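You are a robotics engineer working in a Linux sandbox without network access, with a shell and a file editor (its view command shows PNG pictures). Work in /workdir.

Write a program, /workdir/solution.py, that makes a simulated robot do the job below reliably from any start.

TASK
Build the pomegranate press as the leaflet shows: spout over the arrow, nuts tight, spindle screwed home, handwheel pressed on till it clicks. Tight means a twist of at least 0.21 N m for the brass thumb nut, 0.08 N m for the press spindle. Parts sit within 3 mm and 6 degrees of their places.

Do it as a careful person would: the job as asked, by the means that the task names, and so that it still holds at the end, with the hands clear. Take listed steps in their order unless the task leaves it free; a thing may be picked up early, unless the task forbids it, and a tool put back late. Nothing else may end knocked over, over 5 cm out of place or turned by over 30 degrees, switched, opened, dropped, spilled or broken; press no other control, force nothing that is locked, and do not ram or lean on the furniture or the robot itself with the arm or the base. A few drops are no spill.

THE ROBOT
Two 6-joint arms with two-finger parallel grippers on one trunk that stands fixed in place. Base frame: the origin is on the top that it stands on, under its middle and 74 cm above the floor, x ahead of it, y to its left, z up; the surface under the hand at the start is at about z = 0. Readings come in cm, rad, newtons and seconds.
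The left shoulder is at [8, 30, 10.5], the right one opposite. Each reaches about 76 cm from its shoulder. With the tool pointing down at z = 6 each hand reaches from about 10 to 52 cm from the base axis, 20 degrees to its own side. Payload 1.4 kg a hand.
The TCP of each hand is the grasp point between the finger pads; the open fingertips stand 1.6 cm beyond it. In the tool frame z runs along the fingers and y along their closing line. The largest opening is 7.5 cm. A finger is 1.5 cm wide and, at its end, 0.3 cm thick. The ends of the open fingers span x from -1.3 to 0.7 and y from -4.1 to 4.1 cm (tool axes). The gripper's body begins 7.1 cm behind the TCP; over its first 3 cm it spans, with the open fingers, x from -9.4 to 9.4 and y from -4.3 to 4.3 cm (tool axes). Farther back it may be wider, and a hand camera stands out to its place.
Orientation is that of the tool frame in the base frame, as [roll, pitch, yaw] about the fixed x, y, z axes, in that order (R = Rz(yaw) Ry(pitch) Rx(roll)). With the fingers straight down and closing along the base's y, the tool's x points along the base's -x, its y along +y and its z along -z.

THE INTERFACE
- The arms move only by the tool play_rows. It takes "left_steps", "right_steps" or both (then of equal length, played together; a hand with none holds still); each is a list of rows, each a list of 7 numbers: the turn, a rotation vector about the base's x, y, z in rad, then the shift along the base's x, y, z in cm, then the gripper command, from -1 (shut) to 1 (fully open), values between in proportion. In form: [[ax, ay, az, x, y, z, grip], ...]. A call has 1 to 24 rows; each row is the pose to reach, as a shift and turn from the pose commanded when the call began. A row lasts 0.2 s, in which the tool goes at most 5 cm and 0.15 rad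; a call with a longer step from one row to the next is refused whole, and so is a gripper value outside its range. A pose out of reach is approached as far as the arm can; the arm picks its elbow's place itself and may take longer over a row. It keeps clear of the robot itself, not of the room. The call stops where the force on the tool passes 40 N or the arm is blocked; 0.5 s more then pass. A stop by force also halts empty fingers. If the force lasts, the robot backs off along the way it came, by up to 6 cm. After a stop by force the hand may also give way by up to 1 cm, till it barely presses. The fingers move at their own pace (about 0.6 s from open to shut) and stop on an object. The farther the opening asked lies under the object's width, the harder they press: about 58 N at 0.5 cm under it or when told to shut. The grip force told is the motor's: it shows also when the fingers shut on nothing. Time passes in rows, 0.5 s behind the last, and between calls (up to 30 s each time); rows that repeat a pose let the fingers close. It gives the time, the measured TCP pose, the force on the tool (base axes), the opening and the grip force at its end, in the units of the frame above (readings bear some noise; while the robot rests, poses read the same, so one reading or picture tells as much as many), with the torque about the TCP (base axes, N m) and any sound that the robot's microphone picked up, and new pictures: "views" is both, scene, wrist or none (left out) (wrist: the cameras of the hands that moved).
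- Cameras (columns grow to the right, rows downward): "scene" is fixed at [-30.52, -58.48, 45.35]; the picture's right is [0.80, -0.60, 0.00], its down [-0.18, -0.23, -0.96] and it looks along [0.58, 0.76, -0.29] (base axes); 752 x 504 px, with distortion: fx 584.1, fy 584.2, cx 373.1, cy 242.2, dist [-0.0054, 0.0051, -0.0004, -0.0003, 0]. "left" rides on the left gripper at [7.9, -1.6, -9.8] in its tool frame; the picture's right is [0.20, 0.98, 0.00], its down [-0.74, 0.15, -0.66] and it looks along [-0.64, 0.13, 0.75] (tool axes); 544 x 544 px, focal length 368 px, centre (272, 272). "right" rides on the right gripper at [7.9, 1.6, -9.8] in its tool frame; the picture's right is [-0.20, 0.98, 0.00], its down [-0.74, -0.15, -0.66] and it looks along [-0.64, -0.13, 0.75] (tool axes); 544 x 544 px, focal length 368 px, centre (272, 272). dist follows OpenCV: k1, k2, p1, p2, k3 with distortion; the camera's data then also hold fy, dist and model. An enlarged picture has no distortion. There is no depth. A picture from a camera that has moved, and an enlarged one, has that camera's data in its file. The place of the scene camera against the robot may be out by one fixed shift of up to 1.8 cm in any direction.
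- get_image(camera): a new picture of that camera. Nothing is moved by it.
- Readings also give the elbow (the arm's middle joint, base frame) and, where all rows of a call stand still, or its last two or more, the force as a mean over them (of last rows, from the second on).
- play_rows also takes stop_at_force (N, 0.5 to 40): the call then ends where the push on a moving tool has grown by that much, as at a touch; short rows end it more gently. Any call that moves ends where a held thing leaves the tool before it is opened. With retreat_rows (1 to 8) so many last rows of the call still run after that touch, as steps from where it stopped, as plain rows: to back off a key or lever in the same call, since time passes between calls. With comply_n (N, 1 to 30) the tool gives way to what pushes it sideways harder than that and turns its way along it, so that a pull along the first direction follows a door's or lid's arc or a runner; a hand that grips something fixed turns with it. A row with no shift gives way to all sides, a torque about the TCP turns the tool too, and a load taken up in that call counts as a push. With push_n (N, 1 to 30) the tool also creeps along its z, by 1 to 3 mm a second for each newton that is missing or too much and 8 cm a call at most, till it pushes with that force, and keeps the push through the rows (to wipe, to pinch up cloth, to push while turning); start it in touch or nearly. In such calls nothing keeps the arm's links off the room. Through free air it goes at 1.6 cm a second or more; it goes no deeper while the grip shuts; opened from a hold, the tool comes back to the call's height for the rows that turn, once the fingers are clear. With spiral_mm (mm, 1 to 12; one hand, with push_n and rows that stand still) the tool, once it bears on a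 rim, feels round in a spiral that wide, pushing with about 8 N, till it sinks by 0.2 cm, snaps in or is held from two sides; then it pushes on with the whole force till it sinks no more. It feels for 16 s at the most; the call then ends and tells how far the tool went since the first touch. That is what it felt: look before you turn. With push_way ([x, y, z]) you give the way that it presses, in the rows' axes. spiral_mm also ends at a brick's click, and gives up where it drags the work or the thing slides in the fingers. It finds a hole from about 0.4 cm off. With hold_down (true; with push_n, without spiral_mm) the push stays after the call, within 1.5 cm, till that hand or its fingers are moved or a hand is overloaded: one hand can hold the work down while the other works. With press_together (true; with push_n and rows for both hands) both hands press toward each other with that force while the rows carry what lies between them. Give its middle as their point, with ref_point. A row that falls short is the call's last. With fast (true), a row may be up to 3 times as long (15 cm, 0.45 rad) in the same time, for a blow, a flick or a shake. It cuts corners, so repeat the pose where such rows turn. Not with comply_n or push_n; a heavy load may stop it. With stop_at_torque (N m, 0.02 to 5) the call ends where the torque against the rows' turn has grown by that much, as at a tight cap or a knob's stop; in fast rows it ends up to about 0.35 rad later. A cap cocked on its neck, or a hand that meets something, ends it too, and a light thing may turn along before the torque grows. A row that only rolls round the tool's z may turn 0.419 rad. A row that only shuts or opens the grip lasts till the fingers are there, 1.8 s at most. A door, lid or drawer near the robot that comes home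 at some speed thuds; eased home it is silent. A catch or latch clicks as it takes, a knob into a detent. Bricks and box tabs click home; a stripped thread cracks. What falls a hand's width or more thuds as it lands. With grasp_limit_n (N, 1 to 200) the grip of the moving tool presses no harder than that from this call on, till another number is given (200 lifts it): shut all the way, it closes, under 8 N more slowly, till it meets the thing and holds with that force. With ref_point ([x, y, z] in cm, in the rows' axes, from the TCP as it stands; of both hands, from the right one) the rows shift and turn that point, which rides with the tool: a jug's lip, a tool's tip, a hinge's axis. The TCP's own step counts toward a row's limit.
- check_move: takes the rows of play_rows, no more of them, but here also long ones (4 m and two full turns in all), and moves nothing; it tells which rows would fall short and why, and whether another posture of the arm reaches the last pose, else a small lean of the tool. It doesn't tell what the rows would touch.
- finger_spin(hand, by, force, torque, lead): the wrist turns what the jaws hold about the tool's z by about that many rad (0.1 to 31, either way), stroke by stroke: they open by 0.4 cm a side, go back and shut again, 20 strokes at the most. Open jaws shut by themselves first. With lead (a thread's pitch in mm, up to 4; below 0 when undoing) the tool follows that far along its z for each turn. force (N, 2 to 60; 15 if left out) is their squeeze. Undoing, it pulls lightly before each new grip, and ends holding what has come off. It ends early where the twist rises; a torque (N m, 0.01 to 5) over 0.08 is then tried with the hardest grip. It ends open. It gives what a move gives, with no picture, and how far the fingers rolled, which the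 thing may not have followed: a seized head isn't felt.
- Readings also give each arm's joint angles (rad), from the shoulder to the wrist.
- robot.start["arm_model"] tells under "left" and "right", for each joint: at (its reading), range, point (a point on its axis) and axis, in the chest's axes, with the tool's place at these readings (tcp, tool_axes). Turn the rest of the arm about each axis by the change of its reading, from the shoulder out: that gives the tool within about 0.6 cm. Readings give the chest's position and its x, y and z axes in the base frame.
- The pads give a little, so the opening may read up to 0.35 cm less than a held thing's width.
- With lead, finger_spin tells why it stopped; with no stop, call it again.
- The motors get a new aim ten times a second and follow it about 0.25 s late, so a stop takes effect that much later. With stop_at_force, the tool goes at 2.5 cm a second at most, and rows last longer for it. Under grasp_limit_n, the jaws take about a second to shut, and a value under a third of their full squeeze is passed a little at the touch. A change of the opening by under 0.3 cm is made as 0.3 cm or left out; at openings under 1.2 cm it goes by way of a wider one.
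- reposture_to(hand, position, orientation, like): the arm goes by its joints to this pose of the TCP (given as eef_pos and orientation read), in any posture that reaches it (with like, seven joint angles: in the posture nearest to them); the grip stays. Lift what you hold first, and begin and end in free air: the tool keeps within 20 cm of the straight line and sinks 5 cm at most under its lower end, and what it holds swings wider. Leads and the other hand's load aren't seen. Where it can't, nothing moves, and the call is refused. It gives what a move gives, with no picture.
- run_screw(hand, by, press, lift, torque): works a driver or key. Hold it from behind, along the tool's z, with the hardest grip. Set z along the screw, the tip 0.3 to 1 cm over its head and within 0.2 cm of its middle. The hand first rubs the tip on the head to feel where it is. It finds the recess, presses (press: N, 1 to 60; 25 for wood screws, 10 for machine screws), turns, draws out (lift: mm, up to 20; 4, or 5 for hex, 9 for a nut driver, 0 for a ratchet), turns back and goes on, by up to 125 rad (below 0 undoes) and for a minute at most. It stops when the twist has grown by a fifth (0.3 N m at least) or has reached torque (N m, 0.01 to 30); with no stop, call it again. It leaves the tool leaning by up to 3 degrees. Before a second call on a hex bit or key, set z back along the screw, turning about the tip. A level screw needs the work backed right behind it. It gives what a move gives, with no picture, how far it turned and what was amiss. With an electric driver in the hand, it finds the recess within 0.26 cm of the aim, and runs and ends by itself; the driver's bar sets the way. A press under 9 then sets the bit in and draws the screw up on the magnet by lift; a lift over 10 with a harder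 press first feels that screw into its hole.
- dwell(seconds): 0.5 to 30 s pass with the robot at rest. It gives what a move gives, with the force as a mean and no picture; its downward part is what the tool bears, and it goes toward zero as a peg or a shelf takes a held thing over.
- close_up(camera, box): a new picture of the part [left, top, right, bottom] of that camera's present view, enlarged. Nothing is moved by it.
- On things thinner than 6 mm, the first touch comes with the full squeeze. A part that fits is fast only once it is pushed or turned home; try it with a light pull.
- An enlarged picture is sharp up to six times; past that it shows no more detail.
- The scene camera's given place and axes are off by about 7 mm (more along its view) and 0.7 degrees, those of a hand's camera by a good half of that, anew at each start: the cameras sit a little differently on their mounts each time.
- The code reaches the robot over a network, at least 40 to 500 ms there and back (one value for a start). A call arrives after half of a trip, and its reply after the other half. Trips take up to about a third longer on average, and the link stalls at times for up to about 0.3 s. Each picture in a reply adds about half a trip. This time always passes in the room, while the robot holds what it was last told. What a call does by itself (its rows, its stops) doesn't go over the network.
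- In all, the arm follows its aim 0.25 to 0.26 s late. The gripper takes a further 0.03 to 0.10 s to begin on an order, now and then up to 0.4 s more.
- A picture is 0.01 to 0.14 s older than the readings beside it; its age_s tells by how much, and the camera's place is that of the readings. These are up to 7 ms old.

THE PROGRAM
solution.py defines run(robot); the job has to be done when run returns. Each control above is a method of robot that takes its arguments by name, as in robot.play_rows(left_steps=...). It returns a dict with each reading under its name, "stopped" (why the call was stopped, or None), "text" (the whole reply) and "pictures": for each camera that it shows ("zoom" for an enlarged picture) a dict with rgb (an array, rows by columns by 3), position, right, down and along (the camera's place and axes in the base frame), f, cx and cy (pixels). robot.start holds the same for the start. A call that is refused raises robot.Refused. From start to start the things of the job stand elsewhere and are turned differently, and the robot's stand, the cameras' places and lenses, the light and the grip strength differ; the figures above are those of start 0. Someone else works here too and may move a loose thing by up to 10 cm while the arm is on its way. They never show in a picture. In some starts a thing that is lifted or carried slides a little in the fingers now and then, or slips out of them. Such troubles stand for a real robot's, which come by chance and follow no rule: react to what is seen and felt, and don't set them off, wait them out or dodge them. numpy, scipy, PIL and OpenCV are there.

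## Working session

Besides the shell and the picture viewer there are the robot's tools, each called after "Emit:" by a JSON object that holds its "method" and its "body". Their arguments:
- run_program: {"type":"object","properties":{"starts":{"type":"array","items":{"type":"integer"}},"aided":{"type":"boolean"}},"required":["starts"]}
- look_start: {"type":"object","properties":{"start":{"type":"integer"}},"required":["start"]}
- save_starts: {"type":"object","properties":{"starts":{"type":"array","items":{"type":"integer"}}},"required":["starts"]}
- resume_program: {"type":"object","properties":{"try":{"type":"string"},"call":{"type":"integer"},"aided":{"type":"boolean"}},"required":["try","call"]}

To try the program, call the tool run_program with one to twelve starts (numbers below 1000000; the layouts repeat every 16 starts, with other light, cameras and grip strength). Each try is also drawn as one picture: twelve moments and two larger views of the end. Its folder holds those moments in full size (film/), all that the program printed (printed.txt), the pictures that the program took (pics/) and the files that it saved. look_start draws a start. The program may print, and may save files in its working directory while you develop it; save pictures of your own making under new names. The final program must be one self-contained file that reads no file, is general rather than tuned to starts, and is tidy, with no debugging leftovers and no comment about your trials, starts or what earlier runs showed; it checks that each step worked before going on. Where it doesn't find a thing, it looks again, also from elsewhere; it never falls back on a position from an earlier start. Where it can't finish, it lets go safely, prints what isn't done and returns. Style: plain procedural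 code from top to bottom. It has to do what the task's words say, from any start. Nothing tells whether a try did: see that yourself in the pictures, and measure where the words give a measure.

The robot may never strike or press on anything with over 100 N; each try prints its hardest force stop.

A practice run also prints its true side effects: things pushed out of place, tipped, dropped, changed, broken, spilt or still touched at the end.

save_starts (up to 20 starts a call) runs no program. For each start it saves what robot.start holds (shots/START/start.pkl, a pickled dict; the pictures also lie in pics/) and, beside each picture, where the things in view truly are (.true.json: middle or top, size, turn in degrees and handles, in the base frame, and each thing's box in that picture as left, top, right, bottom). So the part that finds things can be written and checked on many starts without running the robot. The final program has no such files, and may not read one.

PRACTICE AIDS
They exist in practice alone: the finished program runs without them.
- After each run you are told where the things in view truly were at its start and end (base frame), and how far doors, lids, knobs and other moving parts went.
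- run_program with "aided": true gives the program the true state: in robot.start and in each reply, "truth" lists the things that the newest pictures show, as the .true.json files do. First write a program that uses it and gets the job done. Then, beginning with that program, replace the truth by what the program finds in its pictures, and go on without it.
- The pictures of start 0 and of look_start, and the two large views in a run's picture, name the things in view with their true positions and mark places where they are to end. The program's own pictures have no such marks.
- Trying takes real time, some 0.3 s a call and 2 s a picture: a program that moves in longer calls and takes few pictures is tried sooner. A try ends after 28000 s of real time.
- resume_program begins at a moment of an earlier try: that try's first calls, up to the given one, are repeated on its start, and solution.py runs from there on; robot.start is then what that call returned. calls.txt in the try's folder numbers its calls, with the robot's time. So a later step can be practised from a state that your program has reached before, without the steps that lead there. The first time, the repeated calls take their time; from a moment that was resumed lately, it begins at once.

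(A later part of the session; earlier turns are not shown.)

```bash
cd /workdir; cat src/7_handling.py | tail -n +331
```

```text
    """Brings the held thing to a pose against the anchor, looking and correcting till it is that near."""
    thing = ARMS[side]["load"]
    for _ in range(3):
        if not settle(side, tool_for(side, anchor["pose"] @ offset), within, 0.8, thing["pose"][:3, 3]):
            raise Trouble("something keeps the " + thing["kind"] + " from coming down")
        if not watch_load(side) and thing["misses"] > 7:
            raise Trouble("the " + thing["kind"] + " is not to be seen between the fingers")
        error = error_of(thing, tool_for(side, anchor["pose"] @ offset) @ thing["pose"])
        note("line up", error[:3] / DEG, error[3:], true_near(thing))  #DBG
        if norm(error[3:5]) < 1.3 * within and abs(error[5]) < 0.2 and norm(error[:3]) < 1.5 * DEG:
            break


def come_over(side, anchor, offset, costs, entry):
    """Carries the held thing to just over its place; gives the place in the turn that suits the hand.

    This way of holding it there is shunned till it has been let go.
    """
    thing = ARMS[side]["load"]
    if not np.isfinite(costs).any():
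        raise Trouble("the " + thing["kind"] + " sits badly in the hand")
    offset = offset @ KINDS[thing["kind"]]["alike"][np.argmin(costs)]
    tool = anchor["pose"] @ offset @ inv(thing["pose"])
    ARMS[side]["shunned"].append((tool, 4))
    height = headroom(side, tool, thing["width"], load_of(side), entry + 1.2)
    travel(side, joints_for(side, tool_for(side, anchor["pose"] @ shift(z=height) @ offset)))
    watch_load(side)
    line_up(side, anchor, shift(z=height) @ offset, 0.15)
    line_up(side, anchor, shift(z=entry + 0.35) @ offset, 0.07)
    return offset


def sink(side, anchor, offset, depth):
    """Lowers the held thing to its place and aims depth beyond it; gives how high it has stayed."""
    thing = ARMS[side]["load"]
    glide(side, tool_for(side, anchor["pose"] @ shift(z=-depth) @ offset), 0.3, touch=True)
    error = error_of(thing, anchor["pose"] @ offset)
    note("sink", depth, error[:3] / DEG, error[3:], true_near(thing), last_reading(side))  #DBG
    return error[5]


def feel_round(side, anchor, offset, radius):
    """Presses the held thing lightly on the rim that it bears on and circles outward; gives how high it has stayed."""
    thing, parts = ARMS[side]["load"], np.linspace(0, 1, 44)
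    height = error_of(thing, anchor["pose"] @ offset)[5]
    tool = tool_for(side, anchor["pose"] @ shift(z=height - 0.5) @ offset)
    radii, angles = radius * np.minimum(parts * 1.2 + 0.1, (1 - parts) * 8).clip(max=1), parts * 8 * np.pi
    moves = shift(radii * np.cos(angles), radii * np.sin(angles)) @ turn(2, 2 * DEG * np.sin(0.7 * angles) * (parts < 0.9))
    play(side, joints_for(side, tool @ thing["pose"] @ moves @ inv(thing["pose"])))
    error = error_of(thing, anchor["pose"] @ offset)
    note("feel", radius, error[:3] / DEG, error[3:], true_near(thing))  #DBG
    return error[5]


def spiral_in(side, anchor, offset):
    """Lets the robot's own search find the hole from the rim; gives how high the held thing has stayed."""
    thing = ARMS[side]["load"]
    send_rows(side, [ARMS[side]["command"]] * 2, push_n=3, push_way=[0, 0, -1], spiral_mm=6)
    resync(side)
    error = error_of(thing, anchor["pose"] @ offset)
    note("spiral", error[:3] / DEG, error[3:], true_near(thing), last_reading(side))  #DBG
    return error[5]


def is_on_both_posts(side, seat):
    """Whether the posts are well into the held bar, so that it slides home when it is let go."""
    seen = watch_load(side)
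    error = error_of(ARMS[side]["load"], seat)
    note("both posts", seen, error[:3] / DEG, error[3:])  #DBG
    return seen and error[5] + 12 * abs(error[1]) < 2.8 and norm(error[3:5]) < 0.4


def insert(side, anchor, offset):
    """Lowers the held thing as far as it goes by itself, feeling for the way in where it bears on a rim.

    A picture tells the aim worst along the line of sight, so further attempts begin nearer and farther off.
    A washer would tip between the pads if it were rubbed on its post; it gets more attempts instead.
    """
    thing = ARMS[side]["load"]
    fitting, thin = FITTINGS[thing["kind"]], thing["kind"] == "washer"
    offset, entry, guided = shift(z=fitting["drop"]) @ offset, fitting["entry"] - fitting["drop"], fitting["guided"]
    mouth = max(entry - 0.7, 0)
    sight = unit((inv(anchor["pose"]) @ tool_at(side) @ MOUNT[side])[:3, 2] * [1, 1, 0]) * guided
    for attempt, farther in enumerate((0, -0.18, 0.18, 0) + (-0.34, -0.16, 0.1) * thin):
        aim, radius = shift(*farther * sight) @ offset, min(0.25 + 0.125 * attempt, 0.5)
        if attempt:
            jostle(0.5, 0.1)
            loosen(thing, slip(thing, 1))
            glide(side, leaned(side, shift(z=entry + 0.5 - error_of(thing, anchor["pose"] @ aim)[5]) @ tool_at(side)), 0.6, touch=True)
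            line_up(side, anchor, shift(z=entry + 0.35) @ aim, 0.07)
        height = sink(side, anchor, shift(z=mouth) @ aim, 0.1) + mouth
        if height > mouth + 0.3 and not guided:
            height = feel_round(side, anchor, aim, radius)
        elif height > mouth + 0.42 and not thin:
            height = spiral_in(side, anchor, aim)
        if mouth + 0.45 > height > 0 and not is_aside(thing, anchor["pose"] @ aim):
            height = sink(side, anchor, aim, 0.3)
            if height > 0.2 and thing["kind"] == "bar" and is_on_both_posts(side, anchor["pose"] @ aim):
                sink(side, anchor, shift(z=error_of(thing, anchor["pose"] @ aim)[5]) @ aim, 0)
                return
            if height > 0.2 and not guided:
                height = min(feel_round(side, anchor, aim, radius), sink(side, anchor, aim, 0.5))
        if height < 0.42 and not is_aside(thing, anchor["pose"] @ aim):
            if sink(side, anchor, shift(z=height) @ aim, 0) < 0.4:
                return
    raise Trouble("the " + thing["kind"] + " does not go into its place")


def drawing_room(side, thing, ways):
    """For ways to draw a wheel by its rim: the tool poses from its middle, the pulls, and the least gaps on the way."""
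    short, length, bearing, heading, pitch, roll = ways.T
    out = turn(2, np.arctan2(thing["pose"][1, 3] - 30 * SIDES[side], thing["pose"][0, 3] - 6) + bearing * DEG)
    holds = (out @ shift(-short, 0, 0.6) @ turn(2, (heading - bearing) * DEG) @ turn(1, -pitch * DEG) @ DOWN
             @ turn(2, roll * DEG) @ shift(z=-1.5))
    pulls, balls, gaps = -length[:, None] * out[:, :3, 0], KINDS[thing["kind"]]["balls"], np.ones(len(ways))
    for part, height in ((0, 0.6), (1, 0.6), (0.5, 0.6), (0, 2), (1, 3)):
        joints = joints_for(side, shift(*(thing["pose"][:3, 3] + part * pulls + [0, 0, height]).T) @ holds)
        gaps[(joint_room(joints) < 0.02) | (gaps < -2.5)] = -np.inf
        left = np.isfinite(gaps)
        if left.any():
            centres = carry(thing["pose"], balls[:, :3]) + part * pulls[left, None]
            gaps[left] = np.min([gaps[left], clearance(side, joints[left], 0.0, None, [thing])] + [
                gaps_to(solids, at, centres, balls[:, 3]) - 0.3 for solids, at in obstacles([thing])], 0)
    return holds, pulls, gaps


def plan_drawing(side, thing):
    """Narrows down on the roomiest way to draw a wheel nearer."""
    low, high, random = np.array([2.0, 3, -70, -40, 35, -115]), np.array([3.1, 9, 70, 40, 70, 115]), WORLD["random"]
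    ways = random.uniform(low, high, (8000, 6))
    for spread in (0.08, 0.05, 0.03, 0.02, 0):
        holds, pulls, gaps = drawing_room(side, thing, ways)
        best = np.argsort(0.5 * ways[:, 0] - 0.02 * ways[:, 1] * np.cos(ways[:, 2] * DEG) - 0.01 * ways[:, 3] - gaps)[:40]
        ways = (ways[best].repeat(20, 0) + random.normal(0, spread * (high - low), (800, 6))).clip(low, high)
    note("draw plan", ways[0], gaps[best[0]])  #DBG
    if gaps[best[0]] < -1.3:
        raise Trouble("the hand cannot get at the " + thing["kind"])
    return holds[best[0]], shift(*pulls[best[0]])


def draw_near(thing):
    """Draws a wheel that lies beyond any grasp toward the nearer arm."""
    side = "left" if thing["pose"][1, 3] > 0 else "right"
    hold, pull = plan_drawing(side, thing)
    travel(side, joints_for(side, pull @ shift(*thing["pose"][:3, 3] + [0, 0, 3]) @ hold), 0)
    if not observe(side, thing, spread_of(thing["pose"], 0.3, 3, 0.2, 0.02))["there"]:
        raise Trouble("the " + thing["kind"] + " is not where it was")
    for _ in range(2):
        glide(side, shift(*thing["pose"][:3, 3] + [0, 0, 1.6]) @ hold, 0.7)
        observe(side, thing)
    tool = shift(*thing["pose"][:3, 3] - [0, 0, 0.5]) @ hold
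    note("draw", tool[:3, 3], pull[:3, 3], ARMS[side]["joints"], true_near(thing))  #DBG
    glide(side, tool, 0.5, touch=True)
    glide(side, pull @ tool, 0.6, touch=True)
    glide(side, shift(z=5) @ pull @ tool, touch=True)
    thing["pose"] = pull @ thing["pose"]
    lose(thing)


# ---------------------------------------------------------------- screwing and pressing

def turning_grasp(thing):
    """The hand, the grasp and the thing's turn for it that allow the longest stroke."""
    grasps = [(offset, width + 1.5, cost) for offset, width, cost in GRASPS[thing["kind"]]]
    costs = np.array([grasp_costs(side, thing, thing["pose"], grasps, 2.0) for side in SIDES])
    going, steps = np.isfinite(costs), np.ones(costs.shape)
    for step in range(1, 12):
        going = going & np.isfinite(np.roll(costs, step, -1)) & np.isfinite(np.roll(costs, -step, -1))
        steps += going
    if not np.isfinite(costs).any():
        raise Trouble("the hand cannot get at the " + thing["kind"])
    side, grasp, alike = np.unravel_index(np.argmin(0.3 * costs + 20 / steps.clip(max=6)), costs.shape)
    note("turning", side, untwist(grasps[grasp][0] @ DOWN), steps[side, grasp, alike])  #DBG
    return list(SIDES)[side], GRASPS[thing["kind"]][grasp], KINDS[thing["kind"]]["alike"][alike]


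def turning_room(side, thing, offset, opening):
    """The angles about a thing's axis between which the open hand can swing, clockwise from the first."""
    angles = np.arange(-36, 37) * 5 * DEG
    joints = joints_for(side, thing["pose"] @ shift(z=0.3) @ turn(2, angles) @ offset)
    gaps = clearance(side, np.nan_to_num(joints), opening, None, [thing])
    free = (joint_room(joints) > 0.06) & (gaps > min(gaps[36] - 0.15, 0.8))
    ends = np.flatnonzero(np.diff(np.r_[False, free, False])).reshape(-1, 2) - [0, 1]
    if not len(ends):
        raise Trouble("the hand has no room to turn the " + thing["kind"])
    last, first = angles[ends[np.argmin(np.abs(ends.mean(1) - 36) - np.diff(ends)[:, 0] / 2)]]
    return first, max(last, first - 165 * DEG)


def angle_round(side, thing, offset):
    """How far the hand has gone round a thing's axis."""
    frame = inv(thing["pose"]) @ tool_at(side) @ inv(offset)
    return np.arctan2(frame[1, 0], frame[0, 0])


def swing(side, thing, offset, end, heights, step=0.13, **options):
    """Takes the hand round a thing's axis to an angle, passing through these heights over its grasp."""
    start = angle_round(side, thing, offset)
    count = int(abs(end - start) / step) + 2
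    speed = np.minimum(np.minimum(np.arange(count) + 1, np.arange(count)[::-1] + 1), 2.0)
    parts = np.cumsum(speed) / speed.sum()
    heights = np.interp(parts, np.linspace(0, 1, len(heights)), heights)
    tools = thing["pose"] @ shift(z=heights) @ turn(2, start + (end - start) * parts) @ offset
    return play(side, joints_for(side, tools), **options)["stopped"]


def stroke(side, thing, grasp, torque, firmly):
    """Swings back, looks, grips a threaded thing and turns it clockwise till the twist has risen to torque.

    Gives the angle that it was turned by, and whether the twist has ended the stroke.
    """
    offset, width, _ = grasp
    set_grip(side, width + 2.4)
    if ARMS[side]["astray"]:
        resync(side)
    first, last = turning_room(side, thing, offset, width + 2.4)
    swing(side, thing, offset, first, (0.1, 0.25, 0.25, 0))
    if not observe(side, thing, spread_of(thing["pose"], 0.3, 0, 0.02, 0.08))["there"] and thing["misses"] > 2:
        thing["doubt"] = True
        raise Trouble("the " + thing["kind"] + " is not to be seen between the fingers")
    settle(side, leaned(side, thing["pose"] @ turn(2, first) @ offset), 0.2, 0.7)
    if abs(set_grip(side, 0, grasp_limit_n=200 if firmly else 20) - width) > 0.5:
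        raise Trouble("the fingers have not got the " + thing["kind"])
    start, lead = angle_round(side, thing, offset), THREADS[thing["kind"]]["pitch"] / (2 * np.pi)
    stopped = swing(side, thing, offset, last, (-0.15, -0.15 - lead * (start - last)), 0.04 if firmly else 0.13,
                    stop_at_torque=torque)
    turned = start - angle_round(side, thing, offset)
    thing["pose"] = thing["pose"] @ shift(z=-lead * turned)
    note("stroke", LOG[-1]["r"].get("t"), thing["pose"][2, 3], "room", first / DEG, last / DEG, "turned", turned / DEG, stopped, true_near(thing), last_reading(side))  #DBG
    return turned, "torque" in str(stopped)


def let_go(side, thing, width):
    """Opens the fingers round a thing that is fixed to the press, and lifts the hand clear."""
    if ARMS[side]["astray"]:
        resync(side)
    set_grip(side, width + 2.4, grasp_limit_n=200)
    jostle(0.3, 0.05)
    observe(side, thing, spread_of(thing["pose"], 0.3, 0, 0.02, 0.1))
    lift_clear(side)


def tighten(thing):
    """Screws a thing down in light strokes, till firm ones no longer turn it; gives the hand.

    It takes two firm strokes in a row that end at once, or up to four in which the soft arm winds up.
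    """
    side, grasp, alike = turning_grasp(thing)
    come_down_on(side, thing, grasp, alike)
    firmly, stuck = False, 0
    try:
        for _ in range(36):
            turned, stopped = stroke(side, thing, grasp, THREADS[thing["kind"]]["twist"] if firmly else 0.13, firmly)
            stuck = stuck + 1 + (turned < 15 * DEG) if firmly and stopped and turned < 38 * DEG else 0
            firmly = stopped
            if stuck >= 4:
                return side
        raise Trouble("the " + thing["kind"] + " does not get tight")
    finally:
        let_go(side, thing, grasp[1])


def has_clicked():
    return "snap" in WORLD["heard"] or "click" in WORLD["heard"]


def press_down(thing):
    """Grips a thing and presses it down harder and harder till it clicks; gives the hand.

    The hand gives way sideways at first, and stays stiff if it has to come again.
    """
    side, grasp, alike = plan_grasp(thing)
    come_down_on(side, thing, grasp, alike)
    thing["presses"] += 1
    giving = dict(comply_n=3) if thing["presses"] % 2 else {}
    try:
        if abs(set_grip(side, 0) - grasp[1]) > 0.5:
            raise Trouble("the fingers have not got the " + thing["kind"])
        for force in (10, 16, 21, 26, 30, 30):
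            if not has_clicked():
                send_rows(side, [ARMS[side]["command"]] * 10, push_n=force, push_way=[0, 0, -1], **giving)
                note("push", force, last_reading(side))  #DBG
    finally:
        let_go(side, thing, grasp[1])
    return side
```

```bash
cd /workdir; cat src/8_assembly.py
```

```text
# ---------------------------------------------------------------- the steps

KIT = dict(pan=1, floor=1, stave=8, hoop=1, plunger=1, bar=1, washer=2, nut=2, spindle=1, wheel=1)
TRIES = 8


def locate(thing):
    """Finds a thing that is lost or in doubt: where it was, then near there, then all over the table."""
    kind = thing["kind"]
    if not thing["lost"] and (not thing.pop("doubt", False) or confirm(thing)):
        return
    lose(thing)
    WORLD["decoys"], thing["strayed"] = [], True
    as_before = shift(*-thing["pose"][:2, 3]) @ thing["pose"]
    if thing["pose"][:3, 3].any() and inspect(thing, rests_of(kind, True) + [as_before], 12):
        return
    for slant in (0, 25):
        if search([thing], round_the_base((36, 18, 0, -18, -36), (-14, 2, 18)), 32, slant, True):
            return
    if thing["last_seen"] is not None:      # the next look goes there again
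        set_pose(thing, thing["last_seen"], spread_of(thing["last_seen"], 2, 5, 0.4, 0.3))
        thing["doubt"] = True
    raise Trouble("the " + kind + " is not to be found")


def check_press():
    """Looks from two sides where the press stands now."""
    base = things_of("base")[0]
    for spin, flat in ((3, 0.5), (8, 2)):
        jostle(spin, flat)
        sightings = 0
        for side in close_looks(base, 20, (25, 10, 35)):
            base["misses"] = 1
            observe(side)
            sightings += base["misses"] == 0
            note("press", sightings, base["pose"][:3, 3], np.arctan2(base["pose"][1, 0], base["pose"][0, 0]) / DEG)  #DBG
            if sightings == 2:
                return
    raise Trouble("the press is not where it was")


def set_down(side, pose):
    """Puts the held thing down on the table."""
    thing, base = ARMS[side]["load"], things_of("base")[0]
    costs = grasp_costs(side, thing, pose, held_grasp(thing), FITTINGS[thing["kind"]]["lift"])[0]
    offset = come_over(side, base, inv(base["pose"]) @ pose, costs, 0.5)
    sink(side, base, offset, 0.2)
    release(side, base, offset)
    thing["doubt"] = not observe(side, thing)["there"]


def held_grasp(thing):
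    return [(inv(thing["pose"]), thing["width"], 0)]


def get_rid_of_load(side):
    """Puts what a hand still holds down at the best free spot; askew, with the fingers down, if the hand has no room else."""
    thing = ARMS[side]["load"]
    if thing:
        set_grip(side, 0)
    if not has_load(side):
        return
    if clearance(side, ARMS[side]["joints"], thing["width"], load_of(side))[0] < 1:
        lift_clear(side)
    as_held = pointing(0, 0, 0, 0, 15) @ thing["pose"]
    steady = stopovers(thing)
    stops = steady + stopovers(thing, [shift(z=max(2, 0.2 - bottom_of(thing["kind"], as_held))) @ as_held])
    costs = [grasp_costs(side, thing, stop, held_grasp(thing), FITTINGS[thing["kind"]]["lift"]).min() + 4 * (index >= len(steady))
             for index, stop in enumerate(stops)]
    if not np.isfinite(costs).any():
        raise Trouble("there is no room to put the " + thing["kind"] + " down")
    set_down(side, stops[np.argmin(costs)])
    lose(thing)


def get_in_reach(thing):
    locate(thing)
    for _ in range(6):
        if thing["kind"] == "wheel" and not np.isfinite(taking_costs(thing)).any():
            draw_near(thing)
            locate(thing)


def move_aside(thing):
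    get_in_reach(thing)
    side, grasp, alike, stop = plan(thing, None)
    pick(side, thing, grasp, alike)
    set_down(side, stop)


def neighbours(thing, gap):
    """The nuts and spindles that lie within this gap of a thing."""
    return [other for other in things_of("nut") + things_of("spindle") if other is not thing and not other["placed"]
            and gaps_to(KINDS[thing["kind"]]["solids"], thing["pose"], carry(other["pose"], KINDS[other["kind"]]["balls"][None, :, :3]),
                        KINDS[other["kind"]]["balls"][:, 3])[0] < gap]


def bring(thing, anchor, offset):
    """Takes a thing to just over its place, with a new grip on the way if need be; gives the hand and the place."""
    for other in neighbours(thing, 0.4):
        if middle_of(other["kind"], other["pose"])[2] > middle_of(thing["kind"], thing["pose"])[2] + 1.2:
            move_aside(other)
    for _ in range(4):
        get_in_reach(thing)
        side, grasp, alike, stop = plan(thing, anchor["pose"] @ offset)
        pick(side, thing, grasp, alike)
        if stop is None:
            costs = goal_costs(side, thing, anchor["pose"] @ offset, held_grasp(thing))[0]
            return side, come_over(side, anchor, offset, costs, FITTINGS[thing["kind"]]["entry"])
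        set_down(side, stop)
    raise Trouble("no grasp takes the " + thing["kind"] + " to its place")


def check_place(side, thing, anchor, offset):
    """Checks in a picture that a thing sits in its place; for the pan's spout it takes a view from farther off."""
    if not (observe(side, thing)["there"] and thing["kind"] != "pan" or confirm(thing)):
        lose(thing)
        raise Trouble("the " + thing["kind"] + " is not to be seen in its place")
    error = error_of(thing, anchor["pose"] @ offset)
    note("RESULT", thing["kind"], error[:3] / DEG, error[3:], true_near(thing), true_near(anchor))  #DBG
    if norm(error[3:]) > FITTINGS[thing["kind"]]["within"] or norm(error[:3]) > (4 if thing["kind"] == "pan" else 5) * DEG:
        raise Trouble("the " + thing["kind"] + " does not sit in its place")


def set_in(thing, anchor, offset):
    """Sets a part into its place."""
    side, offset = bring(thing, anchor, offset)
    insert(side, anchor, offset)
    release(side, anchor, offset)
    check_place(side, thing, anchor, offset)


def put_on(thing, anchor, seat, way):
    """Sets a part on its thread or pin, this way short of its seat, unless it is on there already."""
    locate(thing)
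    error = error_of(thing, anchor["pose"] @ seat)
    if norm(error[3:5]) > 0.6 or abs(error[5] - way / 2) > way / 2 + 0.45:
        WORLD["heard"] = ""
        set_in(thing, anchor, shift(z=way) @ seat)
        dump("put on " + thing["kind"])  #DBG


def screw_on(thing, anchor, seat):
    put_on(thing, anchor, seat, THREADS[thing["kind"]]["way"])
    check_place(tighten(thing), thing, anchor, seat)


def press_on(thing, anchor, seat):
    put_on(thing, anchor, seat, 0.17)
    if not has_clicked():
        check_place(press_down(thing), thing, anchor, seat)
    if not has_clicked():
        raise Trouble("the " + thing["kind"] + " has not clicked")


def persist(step, thing, *more):
    """Does a step with a thing.  After a failure it frees the hands, looks for the thing anew and tries again."""
    for tries_left in range(TRIES - 1, -1, -1):
        try:
            for side in SIDES:
                get_rid_of_load(side)
            if tries_left < TRIES - 1 or thing["kind"] == "bar" or things_of("base")[0]["misses"] > 1:
                check_press()
            return step(thing, *more)
        except (Trouble, ValueError, WORLD["robot"].Refused) as trouble:
            note("TROUBLE", trouble, true_near(thing), "" if isinstance(trouble, Trouble) else traceback.format_exc()[-700:])  #DBG
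            dump("trouble")  #DBG
            if not tries_left:
                raise
            thing["doubt"] = True
            if tries_left % 2 == 0 and not (thing["hand"] or is_on_press(thing) or thing["kind"] == "stave"):
                lose(thing)


def mount(step, kind, anchor, offset):
    """Fits a part of this kind to its place; gives the part."""
    for thing in things_of(kind):  #DBG
        if thing["placed"] and norm(error_of(thing, anchor["pose"] @ offset)[3:]) < 1.5:  #DBG
            return thing  #DBG
    thing = handiest(kind, anchor["pose"] @ offset)
    persist(step, thing, anchor, offset)
    thing["placed"] = True
    dump(thing["kind"])  #DBG
    return thing


def fetch_far_parts():
    """Brings parts that lie very far off nearer, while the basket does not bar the way yet."""
    for thing in things_of("plunger") + things_of("wheel") + things_of("spindle") + things_of("nut"):
        if reach_to(thing["pose"]) > 62.5 and not thing["placed"]:
            try:
                persist(move_aside, thing)
            except Trouble as trouble:
                print("The", thing["kind"], "stays far off for now:", trouble)


def assemble(base):
    """The steps of the leaflet, in its order."""
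    mount(set_in, "pan", base, shift(z=4.08))
    floor = mount(set_in, "floor", base, shift(z=4.47))
    fetch_far_parts()
    slots = [slot @ shift(z=0.4) for slot in SLOTS]
    slots = vacant("stave", floor, slots)  #DBG
    for slot in filling_order("stave", floor, slots):
        mount(set_in, "stave", floor, slot)
    mount(set_in, "hoop", floor, shift(z=6.4))
    mount(set_in, "plunger", floor, shift(z=1.82))
    bar = mount(set_in, "bar", base, shift(z=16))
    for post in POSTS:
        mount(set_in, "washer", base, post @ shift(z=17.65))
    for post in POSTS:
        mount(screw_on, "nut", base, post @ shift(z=17.98))
    spindle = mount(screw_on, "spindle", bar, shift(z=-1.28))
    mount(press_on, "wheel", spindle, shift(z=6.05))


def lower_and_let_go(side):
    """Lowers the held thing straight down till it touches something, and opens the fingers there."""
    thing = ARMS[side]["load"]
    way = joints_for(side, shift(z=-np.arange(0, tool_at(side)[2, 3], 0.5)) @ tool_at(side))
    play(side, way[:max(1, np.argmin(np.r_[joint_room(way) > -0.02, False]))], stop_at_force=10)
    set_grip(side, thing["width"] + 1.5)
    ARMS[side]["load"] = None
    thing.update(pose=pose_of(thing), hand=None)
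    lift_clear(side)


def clear_hands():
    """Puts down what the hands still hold and takes them away from the press."""
    for side in sorted(SIDES, key=lambda side: ARMS[side]["load"] is None):
        for attempt in range(4):
            try:
                if attempt > 1 and has_load(side):
                    lower_and_let_go(side)
                get_rid_of_load(side)
                park(side)
                break
            except (Trouble, ValueError, WORLD["robot"].Refused) as trouble:
                print("The", side, "hand is not clear yet:", trouble)


def run(robot):
    begin(robot)
    try:
        assemble(survey())
        print("The press is built.")
    except (Trouble, ValueError, robot.Refused) as trouble:
        done = [thing["kind"] for thing in THINGS if thing["placed"]]
        print("Stopped, as {}. Not done: {}.".format(trouble, ", ".join(
            "{} x {}".format(count - done.count(kind), kind) for kind, count in KIT.items() if done.count(kind) < count)))
    clear_hands()
```

```bash
cd /workdir; sleep 60; tail -n 12 tmp/dry.txt | cut -c1-200; pgrep -f s12.py; cat src/3_state.py
```

```text
15302
15305


# ---------------------------------------------------------------- what is known

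WORLD = {}      # the robot, the filter's covariance and a few settings
ARMS = {}       # readings, commands and calibration of each arm
THINGS = []     # what has been found, each with its pose
WOBBLE = np.repeat([0.25 * DEG, 0.13], 3)       # the part of the hand's error that changes with posture


class Trouble(Exception):
    """A step has not worked."""


def add_states(spread):
    """Gives the filter further unknowns; returns where they begin."""
    count = len(WORLD["cov"])
    WORLD["cov"] = np.pad(WORLD["cov"], (0, len(spread)))
    WORLD["cov"][count:, count:] = np.diag(np.square(spread))
    return count


def begin(robot):
    WORLD.update(robot=robot, cov=np.zeros((0, 0)), random=np.random.default_rng(0), keep_out=[], decoys=[], heard="")
    THINGS.clear()
    for side in SIDES:
        # Unknowns of an arm: joint offsets, wobble of the hand, place of the camera.
        first = add_states(np.r_[np.array([1.2, 1.2, 1.2, 2.5, 2.5, 3.0]) * DEG, WOBBLE, [0.4 * DEG] * 3, 0.3, 0.3, 0.5])
        read = read_pose(robot.start, side)
        ARMS[side] = dict(first=first, offsets=np.zeros(6), wobble=np.zeros(6), mount=MOUNT[side], load=None,
                          joints=inverse(side, read), seen_at=inverse(side, read), command=read, grip=7.5, opening=7.5,
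                          lead=np.tile([0, 0.33 * DEG], (6, 1)), lead_cov=np.tile(np.diag([0.3 * DEG, 0.2 * DEG]) ** 2, (6, 1, 1)),
                          way=np.zeros(6), astray=False, shunned=[],
                          origin=robot.start["pictures"][side]["position"] - (read @ MOUNT[side])[:3, 3])


def read_pose(reply, side):
    pose = shift(*reply[side + "_eef_pos"])
    pose[:3, :3] = Rotation.from_euler("xyz", reply[side + "_orientation"]).as_matrix()
    return pose


def tool_at(side, joints=None):
    """Where the tool truly is at these joint readings (the present ones if none are given)."""
    arm = ARMS[side]
    return forward(side, (arm["joints"] if joints is None else joints) + arm["offsets"]) @ twist(arm["wobble"])


def joints_for(side, tool):
    """The joint readings at which the tool truly has this pose."""
    return inverse(side, tool @ inv(twist(ARMS[side]["wobble"]))) - ARMS[side]["offsets"]


def pose_of(thing):
    """A held thing's pose is kept in the tool frame, any other in the base frame."""
    return tool_at(thing["hand"]) @ thing["pose"] if thing["hand"] else thing["pose"]


def middle_of(kind, pose):
    return carry(pose, KINDS[kind]["middle"][None])[0]


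def bottom_of(kind, pose):
    balls = KINDS[kind]["balls"]
    return (carry(pose, balls[:, :3])[:, 2] - balls[:, 3]).min()


def spread_of(pose, tilt, spin, flat, tall):
    """Covariance of a pose in its own frame, from spreads along the axes of its parent frame."""
    axes = np.kron(np.eye(2), pose[:3, :3])
    return axes.T @ np.diag(np.square([tilt * DEG, tilt * DEG, spin * DEG, flat, flat, tall])) @ axes


def set_pose(thing, pose, cov, hand=None):
    """Starts a thing's pose afresh."""
    own = slice(thing["first"], thing["first"] + 6)
    WORLD["cov"][own] = WORLD["cov"][:, own] = 0
    thing.update(pose=pose, hand=hand, lost=False)
    loosen(thing, cov)


def loosen(thing, cov):
    """Makes a thing's pose less certain; the spin of a round thing is no unknown."""
    own, free = slice(thing["first"], thing["first"] + 6), np.ones(6)
    free[2] = KINDS[thing["kind"]]["folds"] != ROUND
    WORLD["cov"][own, own] += cov * np.outer(free, free)


def add_thing(kind, pose, cov):
    THINGS.append(dict(kind=kind, first=add_states(np.zeros(6)), placed=False, fixed=False, strayed=False, misses=0,
                       presses=0, seen_from=np.zeros(3), last_seen=None))
    set_pose(THINGS[-1], pose, cov)
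    return THINGS[-1]


def tie(thing, pose, rates, hand=None):
    """Gives a thing a pose whose error follows the filter's other unknowns at these rates."""
    own, shared = slice(thing["first"], thing["first"] + 6), rates @ WORLD["cov"]
    shared[:, own] = shared @ rates.T
    WORLD["cov"][own], WORLD["cov"][:, own] = shared, shared.T
    thing.update(pose=pose, hand=hand)


def attach(anchor, kind, offset, spreads):
    """Adds a thing that lies at this offset from another, give or take the spreads."""
    thing = add_thing(kind, np.eye(4), np.zeros((6, 6)))
    tie(thing, anchor["pose"] @ offset, adjoint(inv(offset)) @ own_rates(anchor["first"]))
    loosen(thing, spread_of(thing["pose"], *spreads))
    return thing


def lose(thing):
    """Marks a thing as lost; the arms still keep clear of where it was last seen."""
    if not thing["lost"]:
        thing.update(lost=True, last_seen=thing["pose"])


def is_on_press(thing):
    return thing["placed"] or not (thing["hand"] or thing["lost"]) and thing["pose"][2, 3] > 10


def jostle(spin, flat):
    """A push may have moved the press on the table, with all that is fitted to it."""
    base, rates = things_of("base")[0], np.zeros((len(WORLD["cov"]), 6))
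    for thing in [base] + [thing for thing in THINGS if is_on_press(thing)]:
        rates[thing["first"]:thing["first"] + 6] = adjoint(inv(thing["pose"]) @ base["pose"])
    WORLD["cov"] += rates @ spread_of(base["pose"], 0, spin, flat, 0) @ rates.T


def own_rates(first):
    return np.eye(len(WORLD["cov"]))[first:first + 6]


def things_of(kind):
    return [thing for thing in THINGS if thing["kind"] == kind and not thing["lost"]]


def obstacles(ignore=()):
    """The solids and poses of the robot's body and of all known things that stand about."""
    things = [thing for thing in THINGS if not (thing["hand"] or any(thing is other for other in ignore))]
    models = [(KINDS[thing["kind"]]["solids"], thing["last_seen" if thing["lost"] else "pose"]) for thing in things]
    return [(ROBOT_BODY, np.eye(4))] + [(solids, pose) for solids, pose in models if pose is not None]
```

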